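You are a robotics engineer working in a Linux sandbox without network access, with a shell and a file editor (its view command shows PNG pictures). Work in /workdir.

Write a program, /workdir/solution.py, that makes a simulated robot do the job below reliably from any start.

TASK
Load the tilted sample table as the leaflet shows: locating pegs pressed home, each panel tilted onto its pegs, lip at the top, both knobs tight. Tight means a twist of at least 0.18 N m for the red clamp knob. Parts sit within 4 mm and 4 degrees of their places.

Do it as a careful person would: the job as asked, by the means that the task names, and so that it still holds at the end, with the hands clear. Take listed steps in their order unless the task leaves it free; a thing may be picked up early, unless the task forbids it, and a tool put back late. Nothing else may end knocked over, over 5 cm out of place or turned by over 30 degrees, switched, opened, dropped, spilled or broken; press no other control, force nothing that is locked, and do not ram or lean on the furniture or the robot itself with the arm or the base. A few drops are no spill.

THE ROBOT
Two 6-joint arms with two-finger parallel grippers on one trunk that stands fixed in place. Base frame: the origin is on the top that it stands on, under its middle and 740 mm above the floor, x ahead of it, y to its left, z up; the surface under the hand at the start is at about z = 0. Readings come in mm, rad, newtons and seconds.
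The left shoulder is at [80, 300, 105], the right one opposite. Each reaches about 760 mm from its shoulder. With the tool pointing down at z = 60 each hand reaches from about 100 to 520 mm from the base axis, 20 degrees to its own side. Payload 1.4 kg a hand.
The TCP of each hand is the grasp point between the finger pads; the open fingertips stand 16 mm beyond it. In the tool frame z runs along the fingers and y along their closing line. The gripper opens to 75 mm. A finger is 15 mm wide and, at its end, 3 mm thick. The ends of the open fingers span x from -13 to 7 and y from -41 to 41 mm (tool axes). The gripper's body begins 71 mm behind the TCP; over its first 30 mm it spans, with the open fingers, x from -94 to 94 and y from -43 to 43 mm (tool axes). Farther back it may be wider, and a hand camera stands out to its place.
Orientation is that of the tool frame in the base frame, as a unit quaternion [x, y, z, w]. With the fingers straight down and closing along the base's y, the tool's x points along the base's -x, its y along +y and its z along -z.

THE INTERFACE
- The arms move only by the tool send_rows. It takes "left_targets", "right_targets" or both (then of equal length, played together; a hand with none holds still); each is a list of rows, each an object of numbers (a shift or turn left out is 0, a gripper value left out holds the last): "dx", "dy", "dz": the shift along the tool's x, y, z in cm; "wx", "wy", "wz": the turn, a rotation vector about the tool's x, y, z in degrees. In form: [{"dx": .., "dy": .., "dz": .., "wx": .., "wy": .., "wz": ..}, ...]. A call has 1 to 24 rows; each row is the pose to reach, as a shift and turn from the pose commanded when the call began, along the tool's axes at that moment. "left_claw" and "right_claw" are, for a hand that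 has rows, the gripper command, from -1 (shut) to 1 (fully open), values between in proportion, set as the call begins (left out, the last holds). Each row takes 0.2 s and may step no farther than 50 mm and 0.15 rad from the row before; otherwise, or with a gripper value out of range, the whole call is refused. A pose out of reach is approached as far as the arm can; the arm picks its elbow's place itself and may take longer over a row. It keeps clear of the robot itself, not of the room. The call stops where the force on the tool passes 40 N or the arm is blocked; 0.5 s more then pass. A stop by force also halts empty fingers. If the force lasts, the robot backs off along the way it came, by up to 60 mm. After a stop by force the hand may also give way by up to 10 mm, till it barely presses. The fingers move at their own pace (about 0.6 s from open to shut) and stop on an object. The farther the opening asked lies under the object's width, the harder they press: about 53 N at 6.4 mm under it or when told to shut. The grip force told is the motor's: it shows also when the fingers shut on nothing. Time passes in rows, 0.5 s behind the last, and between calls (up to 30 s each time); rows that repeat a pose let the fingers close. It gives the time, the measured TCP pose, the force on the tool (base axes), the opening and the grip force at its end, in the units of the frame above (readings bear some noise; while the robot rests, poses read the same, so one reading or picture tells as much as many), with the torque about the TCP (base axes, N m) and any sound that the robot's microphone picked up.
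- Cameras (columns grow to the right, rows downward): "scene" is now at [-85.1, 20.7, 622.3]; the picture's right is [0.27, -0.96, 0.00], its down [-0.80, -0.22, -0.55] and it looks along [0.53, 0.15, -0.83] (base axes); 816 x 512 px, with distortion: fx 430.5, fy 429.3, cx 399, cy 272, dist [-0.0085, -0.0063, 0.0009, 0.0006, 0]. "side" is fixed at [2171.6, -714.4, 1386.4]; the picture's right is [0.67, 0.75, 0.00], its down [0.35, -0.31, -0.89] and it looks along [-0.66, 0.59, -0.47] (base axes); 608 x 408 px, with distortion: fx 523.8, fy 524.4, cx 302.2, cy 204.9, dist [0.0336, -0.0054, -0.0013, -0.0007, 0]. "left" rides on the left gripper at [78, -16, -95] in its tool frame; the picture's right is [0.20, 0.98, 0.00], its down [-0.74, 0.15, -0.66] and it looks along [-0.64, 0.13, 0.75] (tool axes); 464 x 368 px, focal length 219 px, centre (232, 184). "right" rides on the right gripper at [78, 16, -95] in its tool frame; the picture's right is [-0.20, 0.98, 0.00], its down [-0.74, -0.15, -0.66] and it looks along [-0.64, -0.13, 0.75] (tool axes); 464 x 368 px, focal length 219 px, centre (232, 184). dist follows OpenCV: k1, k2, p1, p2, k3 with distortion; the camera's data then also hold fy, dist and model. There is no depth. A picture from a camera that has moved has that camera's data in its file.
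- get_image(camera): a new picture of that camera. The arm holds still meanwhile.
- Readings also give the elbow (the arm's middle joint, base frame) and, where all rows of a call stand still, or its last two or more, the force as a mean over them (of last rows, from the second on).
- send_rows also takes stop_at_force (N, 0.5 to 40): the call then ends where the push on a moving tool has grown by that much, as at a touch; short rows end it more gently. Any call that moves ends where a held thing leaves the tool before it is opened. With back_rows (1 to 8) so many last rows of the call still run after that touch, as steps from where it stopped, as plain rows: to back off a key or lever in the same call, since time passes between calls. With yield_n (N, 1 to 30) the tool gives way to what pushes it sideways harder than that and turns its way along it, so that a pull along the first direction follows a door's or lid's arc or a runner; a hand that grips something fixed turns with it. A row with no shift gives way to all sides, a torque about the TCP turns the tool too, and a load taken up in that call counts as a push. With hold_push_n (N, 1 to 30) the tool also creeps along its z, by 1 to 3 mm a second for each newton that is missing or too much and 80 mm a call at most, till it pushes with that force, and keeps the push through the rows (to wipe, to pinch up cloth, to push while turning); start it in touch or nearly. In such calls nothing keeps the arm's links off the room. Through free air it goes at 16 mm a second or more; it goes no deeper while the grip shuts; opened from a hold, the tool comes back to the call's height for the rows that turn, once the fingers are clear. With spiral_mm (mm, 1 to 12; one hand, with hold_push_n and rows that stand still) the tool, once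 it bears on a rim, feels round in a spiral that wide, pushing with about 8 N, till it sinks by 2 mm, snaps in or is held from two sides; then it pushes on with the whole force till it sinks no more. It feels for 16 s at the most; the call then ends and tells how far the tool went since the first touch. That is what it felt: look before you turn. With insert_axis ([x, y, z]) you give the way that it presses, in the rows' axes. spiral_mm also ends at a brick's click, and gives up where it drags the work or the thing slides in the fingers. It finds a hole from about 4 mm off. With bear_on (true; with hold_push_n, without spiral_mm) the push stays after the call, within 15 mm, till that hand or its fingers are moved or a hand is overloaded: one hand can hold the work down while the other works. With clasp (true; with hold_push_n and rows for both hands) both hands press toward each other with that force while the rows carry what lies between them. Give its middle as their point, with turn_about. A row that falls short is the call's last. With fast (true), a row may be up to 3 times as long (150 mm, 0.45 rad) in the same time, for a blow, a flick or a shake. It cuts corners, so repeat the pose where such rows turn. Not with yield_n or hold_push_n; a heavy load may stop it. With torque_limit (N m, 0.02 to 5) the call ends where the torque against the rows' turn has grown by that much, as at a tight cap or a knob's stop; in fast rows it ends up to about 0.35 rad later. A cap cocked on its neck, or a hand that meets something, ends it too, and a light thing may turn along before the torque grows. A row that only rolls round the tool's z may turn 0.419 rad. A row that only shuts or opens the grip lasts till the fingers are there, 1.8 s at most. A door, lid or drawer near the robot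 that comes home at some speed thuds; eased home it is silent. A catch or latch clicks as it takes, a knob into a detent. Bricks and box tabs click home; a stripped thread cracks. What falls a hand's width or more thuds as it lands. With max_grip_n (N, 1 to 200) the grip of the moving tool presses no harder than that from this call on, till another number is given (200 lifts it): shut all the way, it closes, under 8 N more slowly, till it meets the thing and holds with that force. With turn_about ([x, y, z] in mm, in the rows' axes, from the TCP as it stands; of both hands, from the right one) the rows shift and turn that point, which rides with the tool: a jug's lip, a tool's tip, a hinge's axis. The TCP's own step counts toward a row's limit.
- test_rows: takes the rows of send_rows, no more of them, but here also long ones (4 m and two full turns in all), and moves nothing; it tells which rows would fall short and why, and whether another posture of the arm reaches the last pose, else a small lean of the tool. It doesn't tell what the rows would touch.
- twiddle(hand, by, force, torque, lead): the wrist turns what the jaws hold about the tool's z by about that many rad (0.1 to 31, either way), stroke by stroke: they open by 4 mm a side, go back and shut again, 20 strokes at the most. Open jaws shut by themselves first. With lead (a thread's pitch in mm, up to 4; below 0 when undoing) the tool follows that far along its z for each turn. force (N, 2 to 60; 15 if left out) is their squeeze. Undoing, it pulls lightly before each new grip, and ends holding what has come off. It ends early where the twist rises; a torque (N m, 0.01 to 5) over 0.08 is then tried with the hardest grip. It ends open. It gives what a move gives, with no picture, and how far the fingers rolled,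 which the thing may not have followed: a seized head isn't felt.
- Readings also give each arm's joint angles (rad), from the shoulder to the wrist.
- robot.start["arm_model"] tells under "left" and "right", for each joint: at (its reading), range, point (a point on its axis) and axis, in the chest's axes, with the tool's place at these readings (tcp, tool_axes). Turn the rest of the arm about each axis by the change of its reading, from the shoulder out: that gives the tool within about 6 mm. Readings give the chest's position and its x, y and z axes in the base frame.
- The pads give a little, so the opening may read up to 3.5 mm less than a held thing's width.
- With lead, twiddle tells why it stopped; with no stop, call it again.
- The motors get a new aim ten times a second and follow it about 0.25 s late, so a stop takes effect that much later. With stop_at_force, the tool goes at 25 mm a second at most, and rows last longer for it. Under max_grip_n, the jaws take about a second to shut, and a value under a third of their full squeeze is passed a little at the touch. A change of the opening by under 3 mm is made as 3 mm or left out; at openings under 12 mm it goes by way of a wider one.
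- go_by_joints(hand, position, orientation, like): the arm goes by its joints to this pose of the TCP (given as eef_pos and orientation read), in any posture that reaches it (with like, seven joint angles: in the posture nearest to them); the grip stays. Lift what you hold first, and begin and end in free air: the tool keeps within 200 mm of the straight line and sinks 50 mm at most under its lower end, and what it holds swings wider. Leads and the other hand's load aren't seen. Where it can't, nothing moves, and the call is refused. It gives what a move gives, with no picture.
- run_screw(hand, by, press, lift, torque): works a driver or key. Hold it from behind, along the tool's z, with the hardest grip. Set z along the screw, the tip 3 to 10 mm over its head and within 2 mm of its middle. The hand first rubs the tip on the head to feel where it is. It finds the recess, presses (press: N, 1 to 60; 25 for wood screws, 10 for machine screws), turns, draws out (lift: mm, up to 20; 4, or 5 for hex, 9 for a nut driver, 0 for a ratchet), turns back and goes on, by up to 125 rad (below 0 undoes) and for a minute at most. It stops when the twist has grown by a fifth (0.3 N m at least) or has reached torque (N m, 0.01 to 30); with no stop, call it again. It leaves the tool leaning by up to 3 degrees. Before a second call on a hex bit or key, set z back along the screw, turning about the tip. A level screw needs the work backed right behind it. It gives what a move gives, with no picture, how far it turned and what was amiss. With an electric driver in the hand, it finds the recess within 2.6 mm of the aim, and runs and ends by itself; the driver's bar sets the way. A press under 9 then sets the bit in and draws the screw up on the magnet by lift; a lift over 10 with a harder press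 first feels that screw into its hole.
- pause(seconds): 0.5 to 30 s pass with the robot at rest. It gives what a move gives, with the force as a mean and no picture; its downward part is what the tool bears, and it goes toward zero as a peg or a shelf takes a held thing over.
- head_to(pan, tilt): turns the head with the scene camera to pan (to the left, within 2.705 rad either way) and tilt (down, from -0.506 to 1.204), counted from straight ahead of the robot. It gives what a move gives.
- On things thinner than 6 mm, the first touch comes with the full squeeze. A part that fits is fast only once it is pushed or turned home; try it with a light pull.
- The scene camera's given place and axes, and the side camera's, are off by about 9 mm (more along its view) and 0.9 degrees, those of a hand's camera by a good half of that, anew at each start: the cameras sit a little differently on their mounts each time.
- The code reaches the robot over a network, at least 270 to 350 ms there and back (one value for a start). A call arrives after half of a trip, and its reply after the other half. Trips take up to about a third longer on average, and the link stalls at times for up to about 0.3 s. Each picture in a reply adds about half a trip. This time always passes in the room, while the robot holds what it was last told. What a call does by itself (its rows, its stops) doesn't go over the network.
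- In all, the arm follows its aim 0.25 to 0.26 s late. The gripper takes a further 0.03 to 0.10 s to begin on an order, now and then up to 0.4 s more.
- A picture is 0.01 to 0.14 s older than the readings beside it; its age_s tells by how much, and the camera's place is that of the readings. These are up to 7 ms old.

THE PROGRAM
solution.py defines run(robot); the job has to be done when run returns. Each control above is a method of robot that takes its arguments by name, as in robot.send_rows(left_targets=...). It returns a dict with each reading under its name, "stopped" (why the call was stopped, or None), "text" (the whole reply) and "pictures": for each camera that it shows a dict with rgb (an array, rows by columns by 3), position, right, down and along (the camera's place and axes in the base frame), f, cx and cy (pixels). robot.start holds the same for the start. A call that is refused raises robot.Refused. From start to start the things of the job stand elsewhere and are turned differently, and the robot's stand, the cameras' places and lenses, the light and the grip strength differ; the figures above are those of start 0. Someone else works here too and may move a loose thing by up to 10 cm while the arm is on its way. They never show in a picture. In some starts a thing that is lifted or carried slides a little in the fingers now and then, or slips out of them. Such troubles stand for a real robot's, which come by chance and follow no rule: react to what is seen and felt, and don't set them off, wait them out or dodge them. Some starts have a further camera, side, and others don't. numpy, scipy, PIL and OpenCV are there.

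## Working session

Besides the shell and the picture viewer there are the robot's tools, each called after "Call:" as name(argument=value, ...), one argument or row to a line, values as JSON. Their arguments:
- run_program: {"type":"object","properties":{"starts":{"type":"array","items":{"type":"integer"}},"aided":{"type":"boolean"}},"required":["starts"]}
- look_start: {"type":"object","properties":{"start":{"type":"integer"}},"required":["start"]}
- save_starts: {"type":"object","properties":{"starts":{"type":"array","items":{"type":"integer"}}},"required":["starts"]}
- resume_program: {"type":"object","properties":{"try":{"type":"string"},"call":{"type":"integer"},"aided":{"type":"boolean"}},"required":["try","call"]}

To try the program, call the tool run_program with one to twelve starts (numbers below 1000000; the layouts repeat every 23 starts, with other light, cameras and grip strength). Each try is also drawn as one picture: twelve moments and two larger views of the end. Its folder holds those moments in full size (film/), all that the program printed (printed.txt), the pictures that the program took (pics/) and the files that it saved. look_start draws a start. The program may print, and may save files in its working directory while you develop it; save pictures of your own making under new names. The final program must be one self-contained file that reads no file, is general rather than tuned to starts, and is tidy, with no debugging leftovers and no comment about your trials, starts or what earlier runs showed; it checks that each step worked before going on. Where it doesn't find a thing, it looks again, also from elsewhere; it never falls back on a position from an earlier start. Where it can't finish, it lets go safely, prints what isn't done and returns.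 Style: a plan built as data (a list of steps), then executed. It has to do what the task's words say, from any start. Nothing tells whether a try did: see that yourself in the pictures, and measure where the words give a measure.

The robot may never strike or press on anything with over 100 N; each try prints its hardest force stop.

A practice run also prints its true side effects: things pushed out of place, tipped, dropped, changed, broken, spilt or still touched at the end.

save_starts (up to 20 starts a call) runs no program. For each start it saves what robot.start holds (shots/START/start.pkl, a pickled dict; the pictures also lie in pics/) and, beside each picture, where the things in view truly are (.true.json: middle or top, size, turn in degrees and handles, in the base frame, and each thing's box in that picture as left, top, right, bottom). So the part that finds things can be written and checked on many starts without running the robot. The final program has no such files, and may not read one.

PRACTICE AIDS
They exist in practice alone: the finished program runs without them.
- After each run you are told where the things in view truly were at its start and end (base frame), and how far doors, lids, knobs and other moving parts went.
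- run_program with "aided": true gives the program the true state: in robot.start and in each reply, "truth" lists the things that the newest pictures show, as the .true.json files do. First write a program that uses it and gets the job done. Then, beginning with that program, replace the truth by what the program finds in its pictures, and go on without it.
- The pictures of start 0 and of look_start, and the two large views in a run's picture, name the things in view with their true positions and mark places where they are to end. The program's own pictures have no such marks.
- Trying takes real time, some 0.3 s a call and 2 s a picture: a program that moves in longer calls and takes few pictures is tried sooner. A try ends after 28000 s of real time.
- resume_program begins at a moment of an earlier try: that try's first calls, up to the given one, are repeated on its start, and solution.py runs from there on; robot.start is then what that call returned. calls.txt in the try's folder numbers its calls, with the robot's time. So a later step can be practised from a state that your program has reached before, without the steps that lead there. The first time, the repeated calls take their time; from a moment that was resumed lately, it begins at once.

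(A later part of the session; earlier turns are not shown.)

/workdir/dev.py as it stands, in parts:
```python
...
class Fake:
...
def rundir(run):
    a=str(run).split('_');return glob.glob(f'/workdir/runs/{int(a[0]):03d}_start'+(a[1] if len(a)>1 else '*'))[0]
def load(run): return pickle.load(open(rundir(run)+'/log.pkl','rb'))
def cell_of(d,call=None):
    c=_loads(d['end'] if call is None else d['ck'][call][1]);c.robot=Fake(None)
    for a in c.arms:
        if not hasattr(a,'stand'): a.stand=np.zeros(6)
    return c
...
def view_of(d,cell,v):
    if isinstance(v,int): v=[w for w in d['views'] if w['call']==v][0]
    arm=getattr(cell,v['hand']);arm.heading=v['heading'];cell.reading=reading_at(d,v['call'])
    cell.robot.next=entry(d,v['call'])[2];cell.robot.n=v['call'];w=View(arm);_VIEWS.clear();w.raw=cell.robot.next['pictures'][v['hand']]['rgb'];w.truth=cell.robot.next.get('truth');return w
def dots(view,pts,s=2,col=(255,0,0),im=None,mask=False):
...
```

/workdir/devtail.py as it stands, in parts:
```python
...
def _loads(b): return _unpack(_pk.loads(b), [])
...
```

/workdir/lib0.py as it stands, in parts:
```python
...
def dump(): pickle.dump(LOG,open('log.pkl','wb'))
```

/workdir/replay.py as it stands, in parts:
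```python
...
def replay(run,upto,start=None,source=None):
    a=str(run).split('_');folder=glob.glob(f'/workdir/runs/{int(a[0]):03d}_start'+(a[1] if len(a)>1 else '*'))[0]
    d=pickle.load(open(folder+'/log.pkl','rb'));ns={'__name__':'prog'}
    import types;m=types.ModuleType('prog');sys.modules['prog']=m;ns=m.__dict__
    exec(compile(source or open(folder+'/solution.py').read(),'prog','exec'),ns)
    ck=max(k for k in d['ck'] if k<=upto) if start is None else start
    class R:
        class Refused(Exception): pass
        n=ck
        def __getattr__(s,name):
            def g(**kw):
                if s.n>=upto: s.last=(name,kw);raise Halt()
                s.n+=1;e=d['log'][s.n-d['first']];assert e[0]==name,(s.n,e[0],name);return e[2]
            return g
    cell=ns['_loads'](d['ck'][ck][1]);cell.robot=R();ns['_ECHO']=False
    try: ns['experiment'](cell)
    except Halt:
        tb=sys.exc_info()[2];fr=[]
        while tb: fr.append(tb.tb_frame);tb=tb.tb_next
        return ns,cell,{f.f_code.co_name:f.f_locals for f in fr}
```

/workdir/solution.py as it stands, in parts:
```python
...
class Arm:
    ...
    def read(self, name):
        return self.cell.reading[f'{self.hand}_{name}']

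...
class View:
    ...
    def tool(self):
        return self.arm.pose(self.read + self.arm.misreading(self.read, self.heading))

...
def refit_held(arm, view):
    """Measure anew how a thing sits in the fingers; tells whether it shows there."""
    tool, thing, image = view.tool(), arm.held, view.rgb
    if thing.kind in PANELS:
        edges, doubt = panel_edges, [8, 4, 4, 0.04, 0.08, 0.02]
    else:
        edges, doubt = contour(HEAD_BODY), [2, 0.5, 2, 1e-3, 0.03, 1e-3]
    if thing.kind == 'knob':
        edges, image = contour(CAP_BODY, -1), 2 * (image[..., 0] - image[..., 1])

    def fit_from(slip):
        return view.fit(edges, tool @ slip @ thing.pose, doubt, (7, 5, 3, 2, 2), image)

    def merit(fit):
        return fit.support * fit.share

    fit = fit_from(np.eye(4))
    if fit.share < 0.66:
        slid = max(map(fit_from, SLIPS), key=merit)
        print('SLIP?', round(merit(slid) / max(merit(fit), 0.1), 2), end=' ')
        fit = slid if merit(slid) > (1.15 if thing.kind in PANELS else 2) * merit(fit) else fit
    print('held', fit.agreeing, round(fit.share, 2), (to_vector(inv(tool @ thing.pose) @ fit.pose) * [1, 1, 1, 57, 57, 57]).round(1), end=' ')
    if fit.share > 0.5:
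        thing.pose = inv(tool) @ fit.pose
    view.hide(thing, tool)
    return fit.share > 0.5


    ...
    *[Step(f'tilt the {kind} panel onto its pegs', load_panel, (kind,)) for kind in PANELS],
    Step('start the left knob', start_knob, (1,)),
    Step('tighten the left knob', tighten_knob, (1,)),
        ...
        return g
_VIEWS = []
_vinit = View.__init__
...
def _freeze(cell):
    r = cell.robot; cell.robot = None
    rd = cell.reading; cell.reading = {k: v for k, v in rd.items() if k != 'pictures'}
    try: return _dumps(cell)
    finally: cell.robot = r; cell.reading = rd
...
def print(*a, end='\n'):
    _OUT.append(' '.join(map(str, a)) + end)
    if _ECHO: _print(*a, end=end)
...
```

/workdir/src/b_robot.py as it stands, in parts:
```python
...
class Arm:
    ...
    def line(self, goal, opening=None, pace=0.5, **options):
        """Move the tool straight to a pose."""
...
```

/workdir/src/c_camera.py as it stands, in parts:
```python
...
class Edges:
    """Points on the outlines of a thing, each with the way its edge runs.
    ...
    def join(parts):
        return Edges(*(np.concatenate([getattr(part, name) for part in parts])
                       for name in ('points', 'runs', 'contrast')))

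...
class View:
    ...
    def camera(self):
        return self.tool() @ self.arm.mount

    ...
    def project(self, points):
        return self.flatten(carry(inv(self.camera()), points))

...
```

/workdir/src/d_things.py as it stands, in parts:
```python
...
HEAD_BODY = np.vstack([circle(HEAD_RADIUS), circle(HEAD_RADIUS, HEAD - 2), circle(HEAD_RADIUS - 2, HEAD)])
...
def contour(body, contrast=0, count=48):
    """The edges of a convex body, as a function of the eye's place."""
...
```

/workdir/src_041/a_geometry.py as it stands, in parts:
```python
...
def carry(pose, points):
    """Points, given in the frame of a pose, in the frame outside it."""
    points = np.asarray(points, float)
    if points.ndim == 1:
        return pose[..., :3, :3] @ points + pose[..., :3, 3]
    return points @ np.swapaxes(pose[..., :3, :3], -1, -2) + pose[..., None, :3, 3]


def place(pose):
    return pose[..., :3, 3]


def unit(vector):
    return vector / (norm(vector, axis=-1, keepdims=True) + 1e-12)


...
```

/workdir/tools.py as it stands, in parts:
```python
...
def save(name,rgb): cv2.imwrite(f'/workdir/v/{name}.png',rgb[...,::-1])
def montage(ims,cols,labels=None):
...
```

View /workdir/v/a.png

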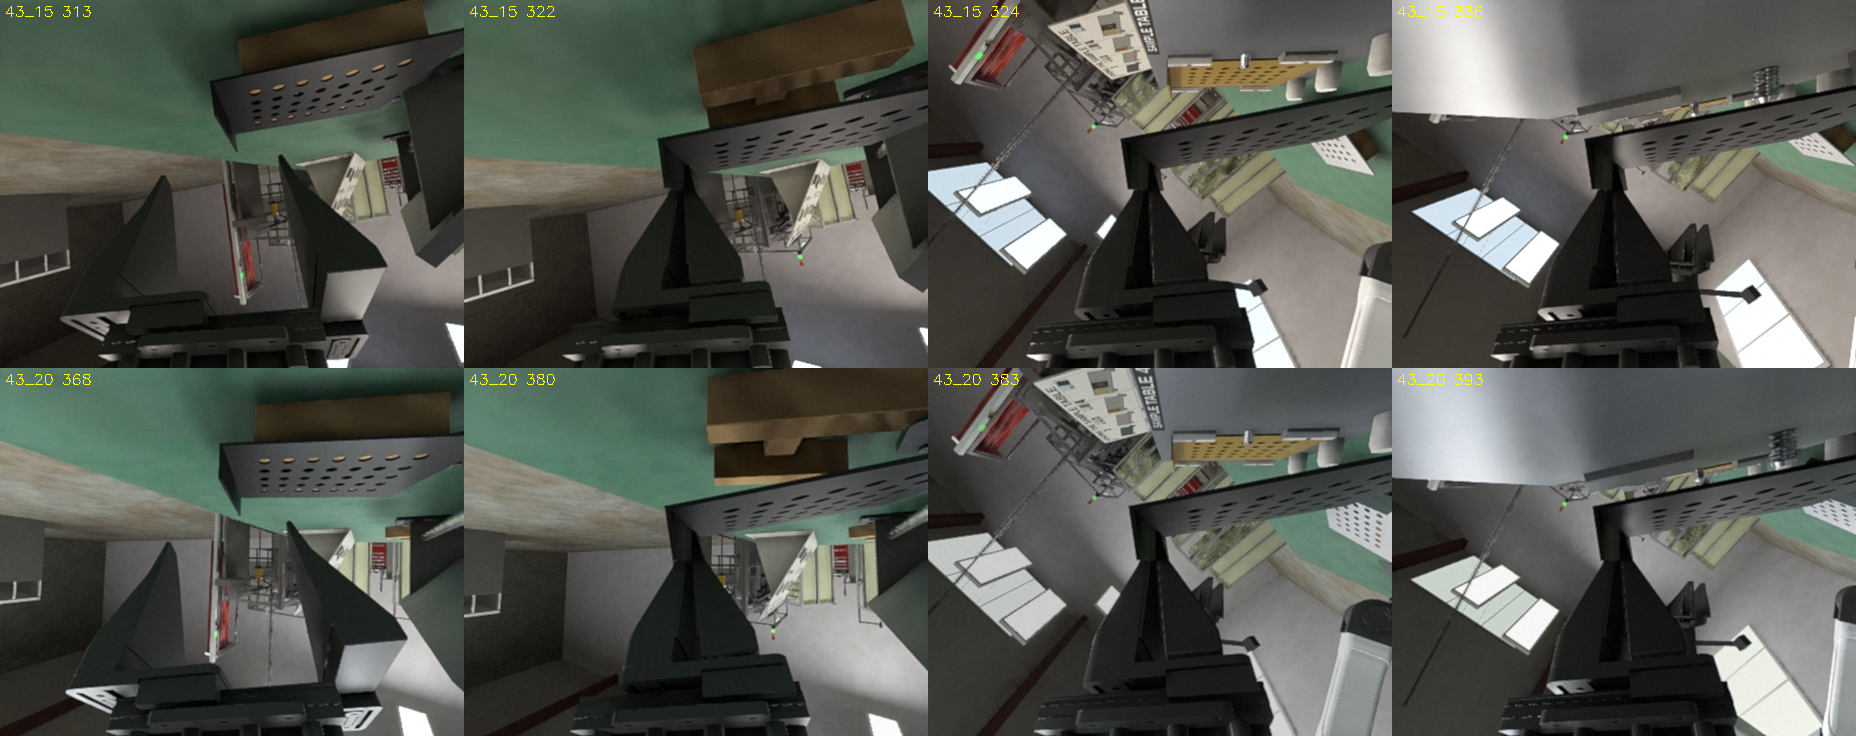

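```bash
cd /workdir && grep -A1 "^lip" runs/04[013]_*/out.txt | grep -v "^--" | paste - - | sed -E 's/runs\/([0-9]+_start[0-9]+)\/out.txt[:-]/\1 /; s/runs[^ ]*out.txt-//' | sed -E 's/(held [0-9]+ [0-9.]+ \[[^]]*\]).*/\1/' | sort -k3,6 | cut -c1-200
```

```text
041_start11 lip [0, 1, 1, 1] [0.71 0.15 1.54] w 2.7 1.8 1.8 1.8 1.8	held 326 0.97 [-2.2  0.6  0.8  0.   0.4  0.2]
043_start35 lip [0, 2, 0, 2] [-0.36 -0.73  0.2 ] w 4.0 2.4 1.6 1.6 1.6	held 300 0.94 [-1.5 -1.1  2.8 -0.1 -0.2  0.4]
043_start21 lip [0, 4, 1, 2] [ 0.19  0.35 -1.21] w 4.2 1.8 1.8 1.2 1.2	SLIP? 14.35 held 296 0.97 [-1.4  1.3  3.7  0.3  0.2 -0. ]
040_start2 lip [1, 2, 0, 1] [ 0.27  0.12 -0.72] w 2.3 2.0 2.0 1.6 1.6	held 322 0.98 [ 1.   0.7  1.6  0.   0.2 -0.5]
043_start15 lip [1, 2, 0, 1] [-0.49 -0.02 -0.87] w 2.4 1.9 1.9 1.4 1.4	held 306 0.95 [-1.4 -0.8  2.5  0.   0.2 -0.1]
041_start5 lip [1, 3, 0, 1] [-0.37  0.38 -0.62] w 2.7 1.9 1.9 1.9 1.9	held 321 0.94 [ 0.3  0.6  1.3  0.5 -0.5 -0.3]
043_start29 lip [1, 3, 1, 4] [-0.28 -1.02  0.53] w 5.1 3.4 1.7 1.4 1.0	held 223 0.69 [ 0.3  0.8 -1.9 -0.  -0.4 -0.3]
043_start20 lip [2, 1, 1, 1] [0.01 0.83 0.54] w 2.6 1.9 1.9 1.9 1.9	held 331 0.97 [ 1.   0.1  4.6  0.3  0.2 -0. ]
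040_start3 lip [2, 2, 0, 0] [-0.36 -0.34  1.79] w 1.9 1.5 1.5	held 318 0.99 [-0.8  1.4 -0.6 -0.1 -0.1 -0.4]
041_start5 lip [2, 2, 0, 0] [0.07 1.07 0.19] w 1.9 1.9 1.9	held 322 0.93 [-0.5  0.7 -0.5  0.3  0.1 -0.4]
043_start24 lip [2, 2, 0, 0] [0.23 0.96 1.24] w 1.7 1.4 1.4	held 238 0.75 [ 1.8  1.   3.5  0.  -1.3 -0.7]
043_start29 lip [2, 2, 0, 0] [-0.29  0.18 -1.81] w 1.7 1.4 1.4	held 331 1.0 [-0.9  0.1 -0.8  0.1 -0.1 -0. ]
040_start3 lip [2, 2, 0, 1] [ 0.28 -0.14 -0.32] w 2.7 1.9 1.9 1.9 1.9	held 313 0.99 [ 1.9  1.4  1.8  0.1 -0.2 -0.4]
043_start18 lip [2, 2, 0, 1] [ 0.53  0.8  -1.4 ] w 2.9 1.7 1.7 1.3 1.3	held 318 0.98 [ 0.1 -0.5  4.1  0.  -0.1 -0.1]
040_start2 lip [2, 2, 0, 2] [-0.47 -0.76  1.51] w 3.9 2.7 2.0 1.6 1.6	SLIP? held 317 0.96 [ 4.   0.8  1.8 -0.  -0.2 -0.4]
041_start11 lip [2, 2, 0, 2] [ 0.21  0.74 -1.18] w 3.9 2.7 1.8 1.2 1.2	held 321 0.96 [ 1.5 -0.2  1.  -0.  -0.4  0.4]
043_start29 lip [2, 2, 0, 2] [-0.25  0.43 -0.6 ] w 4.1 3.1 1.7 1.4 1.4	held 329 1.0 [-2.1  0.1  1.6  0.1  0.   0. ]
043_start35 lip [2, 2, 1, 0] [-0.56 -0.67  0.87] w 1.6 1.6 1.6	held 325 0.98 [-1.   1.  -0.1  0.1  0.1  0.5]
043_start32 lip [2, 2, 1, 1] [-0.08  0.05 -0.56] w 2.8 1.8 1.8 1.4 1.4	held 323 1.0 [-0.8  0.6  2.7 -0.  -0.  -0.1]
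043_start17 lip [2, 2, 1, 2] [-0.15 -0.15 -1.46] w 3.8 1.7 1.8 1.3 1.3	held 326 0.98 [ 0.1  0.3  0.6 -0.   0.2  0. ]
043_start13 lip [2, 2, 1, 3] [-0.3   1.04  3.86] w 5.0 3.1 1.9 1.6 1.6	held 329 0.99 [ 1.4 -0.5  4.4  0.1  0.  -0. ]
043_start24 lip [2, 2, 1, 6] [ 0.71  0.65 -0.75] w 7.8 4.9 1.7 1.2 1.2	held 333 0.99 [-0.1 -1.   0.3  0.1  0.7 -0.5]
043_start13 lip [2, 3, 0, 0] [-0.61 -0.61  1.33] w 1.6 1.2 1.2	held 301 0.99 [-1.9  0.4  2.5  0.1 -0.3 -0.1]
043_start17 lip [2, 3, 0, 0] [0.32 1.03 0.73] w 1.8 1.8 1.8	held 316 0.98 [-2.  -0.3  2.2  0.3 -0.3 -0. ]
043_start21 lip [2, 3, 0, 0] [ 0.06 -0.89  0.95] w 1.8 1.8 1.8	held 301 0.97 [-4.1 -1.1  2.5  0.2  0.2  0.1]
043_start24 lip [2, 3, 0, 0] [-0.41 -0.2   0.96] w 1.7 1.4 1.4	held 304 0.96 [ 0.2  0.9  2.   0.2 -0.6 -0.6]
043_start32 lip [2, 3, 0, 0] [-0.7   0.52  0.5 ] w 1.8 1.4 1.4	held 318 0.97 [-3.6 -0.8  2.8  0.1  0.1 -0.3]
043_start35 lip [2, 3, 1, 0] [-0.66 -0.38  1.89] w 1.6 1.6 1.6	held 298 0.98 [0.7 0.1 2.1 0.3 0.2 0.2]
043_start35 lip [2, 3, 1, 3] [-0.35 -0.49 -1.21] w 4.8 3.2 1.6 1.2 1.2	held 294 0.95 [-1.6 -0.   1.6  0.2  0.3  0.2]
040_start3 lip [2, 3, 1, 5] [-0.08  0.21  0.73] w 6.3 4.2 2.1 1.3 1.3	held 235 0.72 [ 1.7  0.2 -0.7 -0.1  0.6  0.2]
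043_start18 lip [2, 3, 1, 6] [-0.6  -1.08 -0.5 ] w 5.1 3.4 1.5 1.1 0.9	held 225 0.67 [-0.8  0.6 -4.2 -0.1 -0.7  0.1]
041_start5 lip [2, 4, 1, 2] [0.92 0.36 0.87] w 4.2 1.9 1.9 1.1 1.1	held 313 0.93 [ 2.3 -1.2  2.5  0.2 -0.6  0.2]
043_start17 lip [2, 4, 1, 3] [2.06 0.94 3.14] w 5.2 2.7 1.8 1.4 1.4	SLIP? 14.83 held 282 0.93 [-2.1  1.3  6.1  0.1  0.3 -0.1]
043_start32 lip [2, 4, 1, 3] [1.47 0.94 1.74] w 5.0 2.8 1.8 1.4 1.4	SLIP? 9.9 held 273 0.91 [-1.8  0.1  2.8  0.1  0.1 -0.1]
041_start11 lip [2, 4, 1, 4] [-1.86 -2.42 -1.47] w 4.2 2.4 1.8 1.2 0.9	SLIP? 3.04 held 309 0.92 [ 1.6 -1.1 -4.2  0.1  0.3 -0.1]
043_start13 lip [2, 4, 1, 5] [-0.06 -1.06 -0.65] w 6.2 4.3 1.6 1.2 0.9	held 273 0.88 [-0.4  1.2 -2.2  0.1  0.1  0.2]
043_start21 lip [2, 4, 1, 6] [ 0.06  1.11 -0.07] w 7.2 4.2 1.8 1.2 1.2	held 301 0.91 [-2.1  1.2  1.1  0.1 -0.4 -0.4]
040_start2 lip [2, 4, 1, 8] [-0.04 -0.09 -0.15] w 9.8 5.1 1.6 1.2 1.2	SLIP? held 236 0.77 [ 1.4 -0.9 -1.7  0.3  0.5  0.1]
043_start15 lip [2, 5, 1, 0] [3.07 0.2  1.78] w 1.6 1.4 1.4	SLIP? 12.3 held 346 0.98 [ -2.6   1.3 -15.1   0.2 -17.4   0.1]
043_start20 lip [2, 5, 1, 2] [-1.29 -0.96 -0.81] w 2.2 2.2 1.9 1.3 1.3	SLIP? 10.02 held 340 0.99 [ -4.4   3.5 -12.5   0.5 -16.5   0.3]
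043_start24 lip [3, 2, 1, 5] [-1.13  0.27 -0.04] w 6.1 4.1 2.0 1.2 1.2	held 243 0.74 [ 1.   0.5 -2.  -0.3  0.1 -0.1]
043_start18 lip [4, 2, 0, 0] [ 0.98  0.28 -0.49] w 1.7 1.5 1.5	held 277 0.97 [-1.8 -0.4  1.1  0.1  0.  -0. ]
```

```bash
cd /workdir && sed -n '3,$p' runs/043_start27/out.txt | cut -c1-1100 | head -48
```

```text
--- survey the left of the bench call 19 t 34.5 real 46
--- study the table with the right hand call 30 t 58.9 real 81
misfits [0.8 0.9 0.9 1.5 1.  1.  0.7 0.6] [396.11 149.07  -0.  ]
--- survey the right of the bench call 49 t 102.7 real 141
--- find all parts call 66 t 150.8 real 214
--- press peg 6 home call 66 t 150.8 real 214
[396.11 149.07  -0.  ] 550.4 [('sil', [260.0, 380.0, 35.0]), ('peg', [218.0, 16.0, 8.0]), ('peg', [418.0, -182.0, 10.0]), ('gol', [513.0, 432.0, 32.0]), ('blo', [312.0, -161.0, 20.0]), ('peg', [338.0, -162.0, 33.0]), ('peg', [220.0, -135.0, 10.0]), ('peg', [327.0, 47.0, 9.0]), ('bla', [563.0, -189.0, 30.0]), ('kno', [354.0, -321.0, 19.0]), ('kno', [538.0, -305.0, 18.0]), ('peg', [187.0, -227.0, 9.0])]
held 12 0.8 [ 0.4  0.3 -0.8 -0.  -0.1  0. ] table 67 0.82 [-0.9  0.1 -0.5] 0: -0.3 -1.1 7.9 > 5.8; 18 [ 1.5 -1.4 -0.2]  25 [ 1.9 -1.9 -5. ] snap right [ 2.3 -1.4 -4.1]
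--- press peg 5 home call 83 t 184.4 real 264
held 30 0.86 [-2.   0.8  1.4 -0.  -0.3  0. ] handover 44 0.92 [-0.21 -3.43 -2.87]
SLIP? 2.15 held 12 0.67 [  3.7   0.2  -0.8  -0.  -32.8  -0. ] table 146 0.85 [ 1.1  0.2 -0.6] 0: 0.8 -1.7 8.2 > 7.2; 18 [ 2.5 -2.   5.8]  25 [ 8.  -2.1  0.7]  32 [14.8 -2.4 -7.5]  26 [14.9 -3.1 -7.8]  32 [15.  -2.6 -8.6]  left [11.9 -2.2 -3.6]
--- press peg 4 home call 118 t 265.5 real 377
held 34 0.92 [-1.   0.5  2.2 -0.  -0.1  0. ] handover 44 0.92 [-0.99 -2.7  -2.68]
SLIP? 3.15 held 18 0.9 [  1.7   0.1   1.9  -0.  -33.4  -0. ] table 191 0.76 [ 0.8  0.5 -0.1] 0: 2.1 -1.2 11.8 > 10.8; 1: 1.8 0.9 11.9 > 10.8; 2: 0.4 0.4 11.9 > 11.0; 3: 0.5 0.6 11.8 > 10.7; 4: 0.3 -0.6 11.8 > 10.8; 5: -0.7 0.4 11.9 > 10.7; 6: -1.4 1.4 11.6 > 10.7; 7: -0.3 -1.3 11.7 > 10.9; 8: 1.2 -1.5 11.6 > 10.7; 9: 3.6 0.6 11.7 > 9.9; 10: 1.3 1.8 11.4 > 10.1; 11: 0.5 1.7 11.6 > 10.7; 12: -3.0 1.4 11.6 > 10.8; 13: -3.1 0.5 11.5 > 10.2; 14: -2.4 -2.7 12.0 > 10.4; 15: 4.9 -3.5 11.3 > 9.8; held 19 0.95 [-0.3  0.2 -0.5 -0.  -0.2 -0. ] table 70 0.67 [-0.6 -0.8 -0.5] 0: -0.2 -0.7 11.1 > 10.2; 1: -0.8 -0.7 10.9 > 9.8; 2: 0.5 0.3 11.0 > 9.9; 3: -0.8 0.2 10.8 > 9.9; 4: 3.9 0.2 11.1 > 10.2; 5: -0.6 1.0 10.8 > 9.6; 6: 0.1 0.4 11.3 > 10.0; 7: -1.0 -0.5 11.0 > 9.7; 8: 0.3 -0.0 11.1 > 9.6; 9: 2.4 -1.8 11.4 > 9.9; 10: 1.5 2.4 11.2 > 9.6; 11: -1.2 2.4 11.3 > 10.0; 12: -2.4 0.0 11.2 > 9.7; 13: -2.4 -0.8 11.6 > 10.1; 14: 0.0 -1.5 11.0 > 9.7; 15: 2.5 -1.5 11.0 > 9.9; Setback in "press peg 4 home": peg 4 did not go home.
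put peg [304. 128.   7.]
SLIP? 1.11 held 18 0.62 [ 3.7  1.1 -0.3 -0.   0.6  0. ] handover 38 0.79 [-1.64 -0.48 -2.97]
held 12 0.71 [-1.4  0.2 -1.8 -0.  -0.3 -0. ] table 102 0.73 [-0.4 -0.2 -0.8] 0: 0.2 0.0 8.5 > 5.7; 18 [ 0.8 -0.9 -0.5]  25 [ 0.2 -0.2 -2.7] snap right [ 0.2  0.2 -2.3]
--- press peg 3 home call 279 t 576.1 real 754
held 31 0.89 [-2.2  0.6  0.9 -0.  -0.3  0. ] handover 45 0.94 [-1.58 -3.67 -2.85]
SLIP? 2.85 held 15 0.71 [  3.5   0.3  -1.2  -0.  -32.9  -0. ] table 166 0.78 [0.4 0.5 0. ] 0: 3.2 -0.9 8.6 > 7.7; 18 [ 4.9 -1.1  6.1]  25 [ 6.6 -1.6  5.1]  32 [18.8 -3.2 -6.2]  26 [18.1 -1.4 -6.6]  32 [-0.6  2.4 11.6]  left [14.1 -1.8 -4. ]
--- press peg 2 home call 312 t 649.9 real 847
Setback in "press peg 2 home": the peg is not where it was seen.
held 31 0.89 [-1.4  0.6 -0.4 -0.  -0.3  0. ] handover 43 0.9 [-1.84 -2.92 -2.74]
Setback in "press peg 2 home": the fingers were held up on their way in.
put peg [190. -30.  11.]
held 28 0.85 [-0.8  0.6 -0.4 -0.  -0.1  0. ] handover 44 0.92 [-1.15 -2.76 -2.87]
Setback in "press peg 2 home": the fingers were held up on their way in.
put peg [189. -29.  12.]
held 30 0.86 [-1.6  0.6  0.1 -0.  -0.2  0. ] handover 45 0.94 [-0.89 -3.29 -2.67]
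Setback in "press peg 2 home": the fingers were held up on their way in.
put peg [189. -29.  12.]
held 29 0.85 [-1.6  0.6  0.3 -0.  -0.2  0. ] handover 44 0.92 [-1.07 -2.79 -2.55]
Setback in "press peg 2 home": the fingers were held up on their way in.
put peg [187. -30.  11.]
held 29 0.85 [-1.5  0.6  0.3 -0.  -0.2  0. ] handover 45 0.94 [-1.21 -3.23 -2.51]
Setback in "press peg 2 home": the fingers were held up on their way in.
put peg [188. -30.  11.]
held 29 0.88 [-1.3  0.6 -0.3 -0.  -0.2  0. ] handover 44 0.92 [-1.35 -2.95 -2.86]
Setback in "press peg 2 home": the fingers were held up on their way in.
put peg [186. -31.  12.]
held 30 0.86 [-1.7  0.5 -0.3 -0.  -0.1  0. ] handover 45 0.94 [-1.18 -2.89 -2.63]
Setback in "press peg 2 home": the fingers were held up on their way in.
put peg [187. -29.  12.]
NOT DONE press peg 2 home
setbacks: ['"press peg 4 home": peg 4 did not go home.', '"press peg 2 home": the peg is not where it was seen.', '"press peg 2 home": the fingers were held up on their way in.', '"press peg 2 home": the fingers were held up on their way in.', '"press peg 2 home": the fingers were held up on their way in.', '"press peg 2 home": the fingers were held up on their way in.', '"press peg 2 home": the fingers were held up on their way in.', '"press peg 2 home": the fingers were held up on their way in.', '"press peg 2 home": the fingers were held up on their way in.'] NOT DONE
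```

```bash
cd /workdir && export OMP_NUM_THREADS=1 && cat > t21.py <<'E'
"""held pegs before the table: base overlay and best slip"""
import dev
from dev import *
from replay import replay
import io,contextlib
out=[]
for run in sys.argv[2:]:
    d=load(run);src=open(rundir(run)+'/solution.py').read()
    src=src.replace('''    tool, thing, image = view.tool(), arm.held, view.rgb
''','''    tool, thing, image = view.tool(), arm.held, view.rgb
    _HELD.append((view.call, arm.hand, _freeze(arm.cell)))
''').replace('_VIEWS = []','_VIEWS = []; _HELD = []')
    ks=sorted(d['ck'])
    for a,b in zip(ks,ks[1:]+[d['first']+len(d['log'])-2]):
        if not ('press' in d['ck'][a][0] or 'start the' in d['ck'][a][0]): continue
        try:
            with contextlib.redirect_stdout(io.StringIO()): replay(run,b-1,a,src)
        except Exception as e: print(run,a,repr(e)[:80])
        out+=[(run,)+h for h in sys.modules['prog']._HELD]
    print(run,len(out),flush=True)
pickle.dump(out,open(sys.argv[1],'wb'))
E
(python3 t21.py h1.pkl 43_27 43_13 43_15 43_17 43_18 43_20 > o1.txt 2>&1 &  python3 t21.py h2.pkl 43_21 43_24 43_29 43_31 43_32 43_35 > o2.txt 2>&1; wait); cat o1.txt o2.txt
```

```text
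Traceback (most recent call last):
  File "/workdir/t21.py", line 20, in <module>
    print(run,len(out),flush=True)
    ~~~~~^^^^^^^^^^^^^^^^^^^^^^^^^
TypeError: print() got an unexpected keyword argument 'flush'
Traceback (most recent call last):
  File "/workdir/t21.py", line 20, in <module>
    print(run,len(out),flush=True)
    ~~~~~^^^^^^^^^^^^^^^^^^^^^^^^^
TypeError: print() got an unexpected keyword argument 'flush'
```

```bash
cd /workdir && export OMP_NUM_THREADS=1 && sed -i 's/,flush=True//' t21.py && time (python3 t21.py h1.pkl 43_27 43_13 43_15 43_17 43_18 43_20 > o1.txt 2>&1 &  python3 t21.py h2.pkl 43_21 43_24 43_29 43_31 43_32 43_35 > o2.txt 2>&1; wait); cat o1.txt o2.txt
cat > t22.py <<'E'
from dev import *
H_=pickle.load(open('h1.pkl','rb'))+pickle.load(open('h2.pkl','rb'))
def helds(kind='peg',head=True):
    last=None
    for run,call,hand,fr in H_:
        c=_loads(fr);c.robot=Fake(None);arm=getattr(c,hand)
        if arm.held.kind!=kind or (arm.held.pose[Z,Z]<-.5)!=head: continue
        if run!=last: d=load(run);last=run
        yield run,call,arm,view_of(d,c,call)
from dev import _loads
if __name__=='__main__':
    ims=[];lab=[]
    for run,call,arm,v in helds():
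        pose=v.tool()@arm.held.pose;eye=place(inv(pose)@v.camera())
        u,w=(v.project(carry(v.tool(),[0,0,12]))*3).astype(int)
        im=dots(v,carry(pose,contour(HEAD_BODY)(eye).points),3)
        ims.append(im[w-90:w+90,u-90:u+90]);lab.append(f'{run} {call}{arm.hand[0]}')
    save('a',montage(ims,10,lab))
E
python3 t22.py
```

```text
43_27 17
43_13 29
43_15 39
43_17 52
43_18 62
43_20 72
43_21 12
43_24 23
43_29 36
43_31 42
43_32 54
43_35 64
real	4m2.751s
user	6m41.127s
sys	0m3.924s
```

View /workdir/v/a.png

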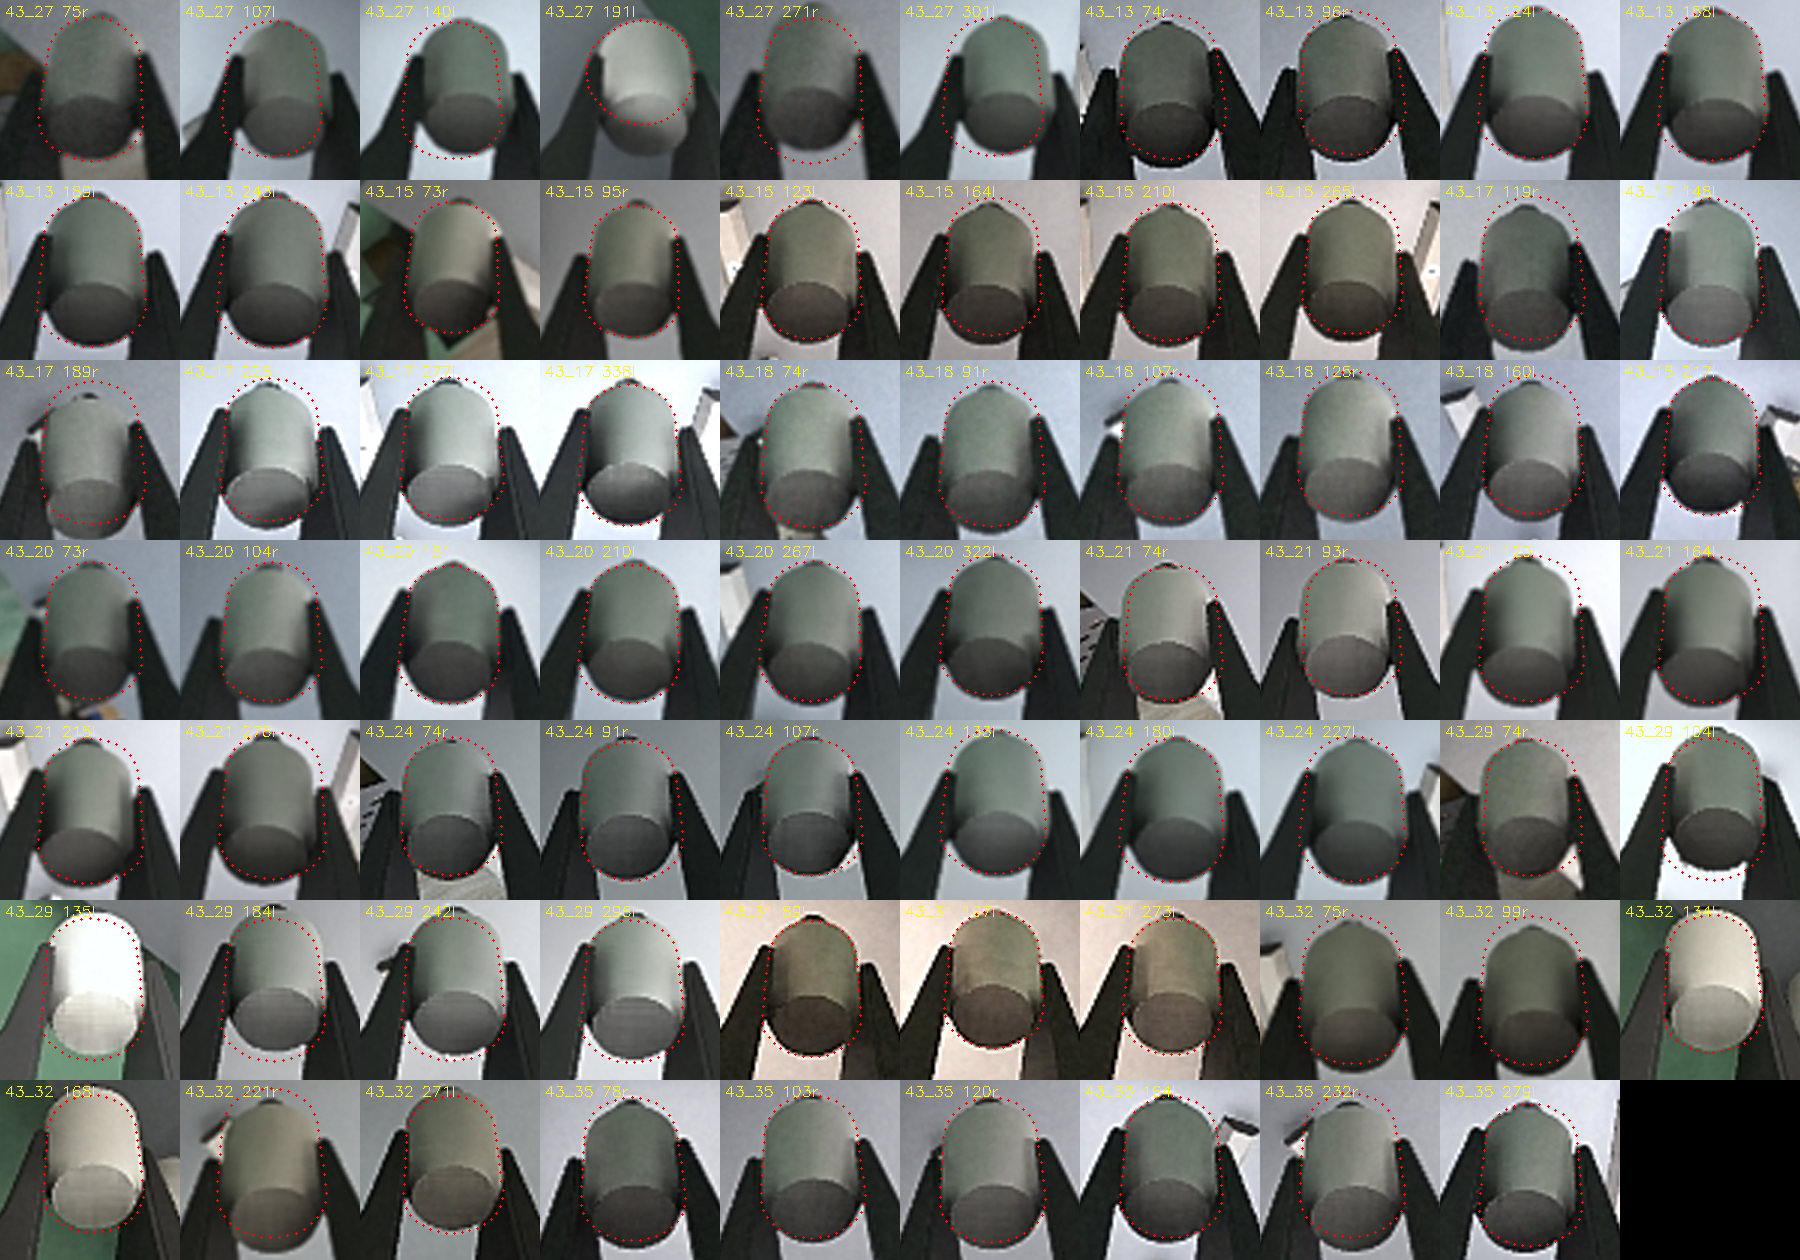

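```bash
cd /workdir && export OMP_NUM_THREADS=1 && python3 - <<'E'
from dev import *
ims=[]
for run,k in (('43_24',2),('43_24',16)):
    d=load(run);c=cell_of(d);v=view_of(d,c,d['views'][k]);T=v.tool();h=v.opening/2;print(v.arm.hand,v.opening)
    pts=[(6,s*(h+o),z) for s in (-1,1) for o in (0,) for z in np.arange(16,-50,-4)]+[(x,s*(h+o),16) for s in (-1,1) for o in (0,3) for x in (-6,0,6)]
    im=dots(v,carry(T,pts),4)
    ims.append(im[520:1200,200:1700])
save('a',montage(ims,1))
E
```

```text
left 75.1
right 75.1
```

View /workdir/v/a.png

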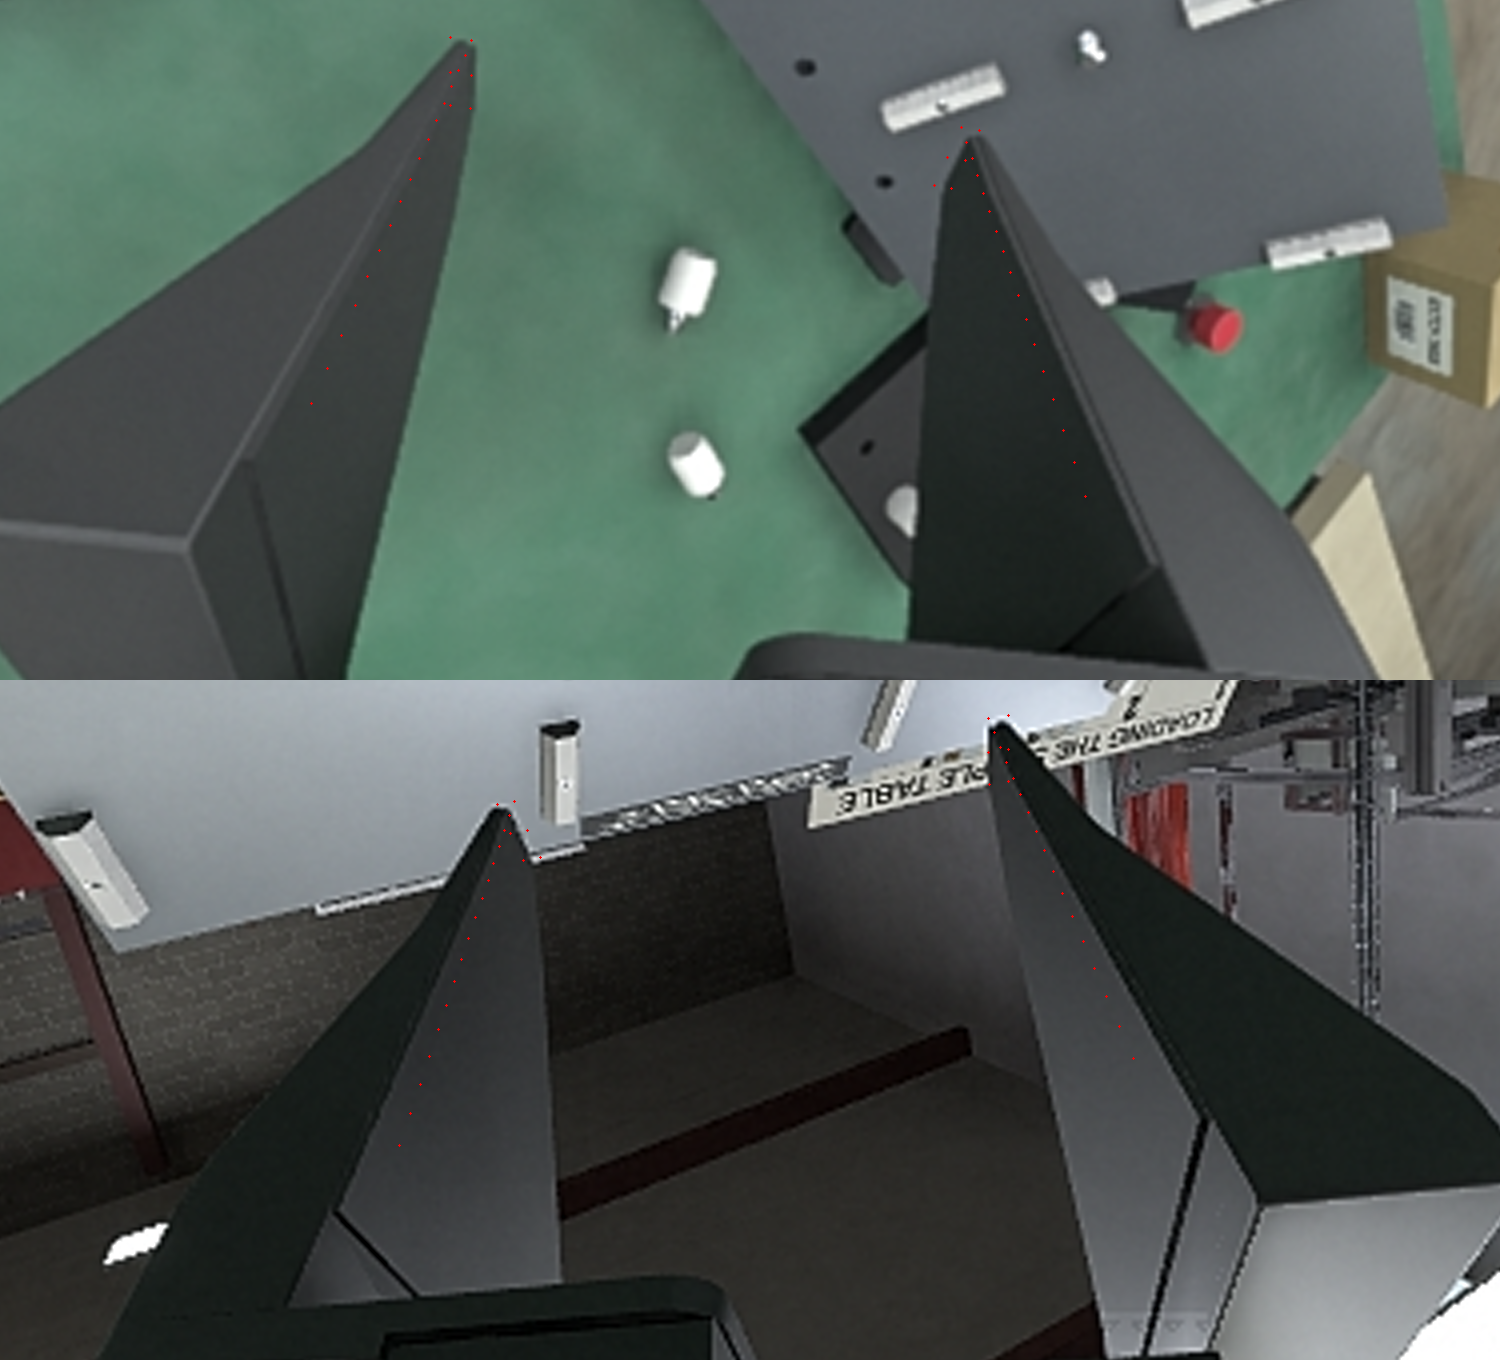

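```bash
cd /workdir && export OMP_NUM_THREADS=1 && cat > t23.py <<'E'
from dev import *
A_=[]
for f in sorted(glob.glob('runs/043_*')):
    run='43_'+f.split('start')[1];d=load(run);c=cell_of(d)
    ks=[k for k,v in sorted(d['ck'].items())]
    for hand,(a,b) in (('left',ks[0:2]),('right',ks[2:4])):
        vs=[view_of(d,c,v) for v in d['views'] if a<v['call']<=b]
        v=vs[-1];v.rgb=np.mean([w.rgb for w in vs],0);A_.append((run,hand,v))
def lines(p,h):
    back=[(p[0],0,12),(p[1],0,-25)]
    front=[(p[2],p[3],14),(p[4],p[5],p[6]),(p[7],p[8],-30)]
    out=[]
    for s in (-1,1):
        P=lambda q:np.array([q[0],s*(h+q[1]),q[2]])
        for a,b,n in ((back[1],back[0],14),(front[0],front[1],8),(front[1],front[2],12)):
            out.append(Edges.line(*(P(a),P(b))[::s],n,1))
    out+=[Edges.line(*[(p[9],s*(h+o),p[10]) for o in (0.3,2.7)][::s],2,1) for s in (-1,1)]
    return Edges.join(out)
p0=np.array([-9,-45,6,3.5,8,9,-6,12,24,5.5,15.5])
if __name__=='__main__':
    from scipy.optimize import least_squares
    v=[x[2] for x in A_ if x[0]=='43_24'][0];T=v.tool();px=lambda a:(np.array(a)+[200,520]+.5)/4-.5
    obs=[(-1,0,(474,100)),(-1,0,(347,680)),(1,0,(946,185)),(1,0,(910,630)),(-1,1,(448,50)),(-1,1,(358,150)),(-1,2,(358,150)),(-1,2,(0,405)),(1,1,(988,142)),(1,1,(1062,262)),(1,2,(1062,262)),(1,2,(1295,520))]
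    def res(p):
        back=[(p[0],0,12),(p[1],0,-25)];front=[(p[2],p[3],14),(p[4],p[5],p[6]),(p[7],p[8],-30)];r=[]
        for s,k,u in obs:
            a,b=[v.project(carry(T,[q[0],s*(37.5+q[1]),q[2]])) for q in [back,front[:2],front[1:]][k]]
            w=unit(b-a);e=px(u)-a;r.append(w[0]*e[1]-w[1]*e[0])
        return np.r_[r,(p-p0)/10]
    r=least_squares(res,p0);print(r.x,r.fun[:12]);pickle.dump(r.x,open('fp.pkl','wb'))
    ims=[]
    for run,hand,v in A_[::5]:
        v.raw=v.rgb.astype(np.uint8);ims.append(dots(v,carry(v.tool(),lines(r.x,37.5).points),2)[250:650])
    save('a',montage(ims,2))
E
python3 t23.py
```

```text
[ -4.7  -31.37   9.28   0.12   8.56   5.89 -14.63   9.46  11.38   5.5   15.5 ] [-1.52  0.82 -1.1   0.37 -0.14 -0.04 -0.26 -0.05 -0.16 -0.27  0.   -0.06]
```

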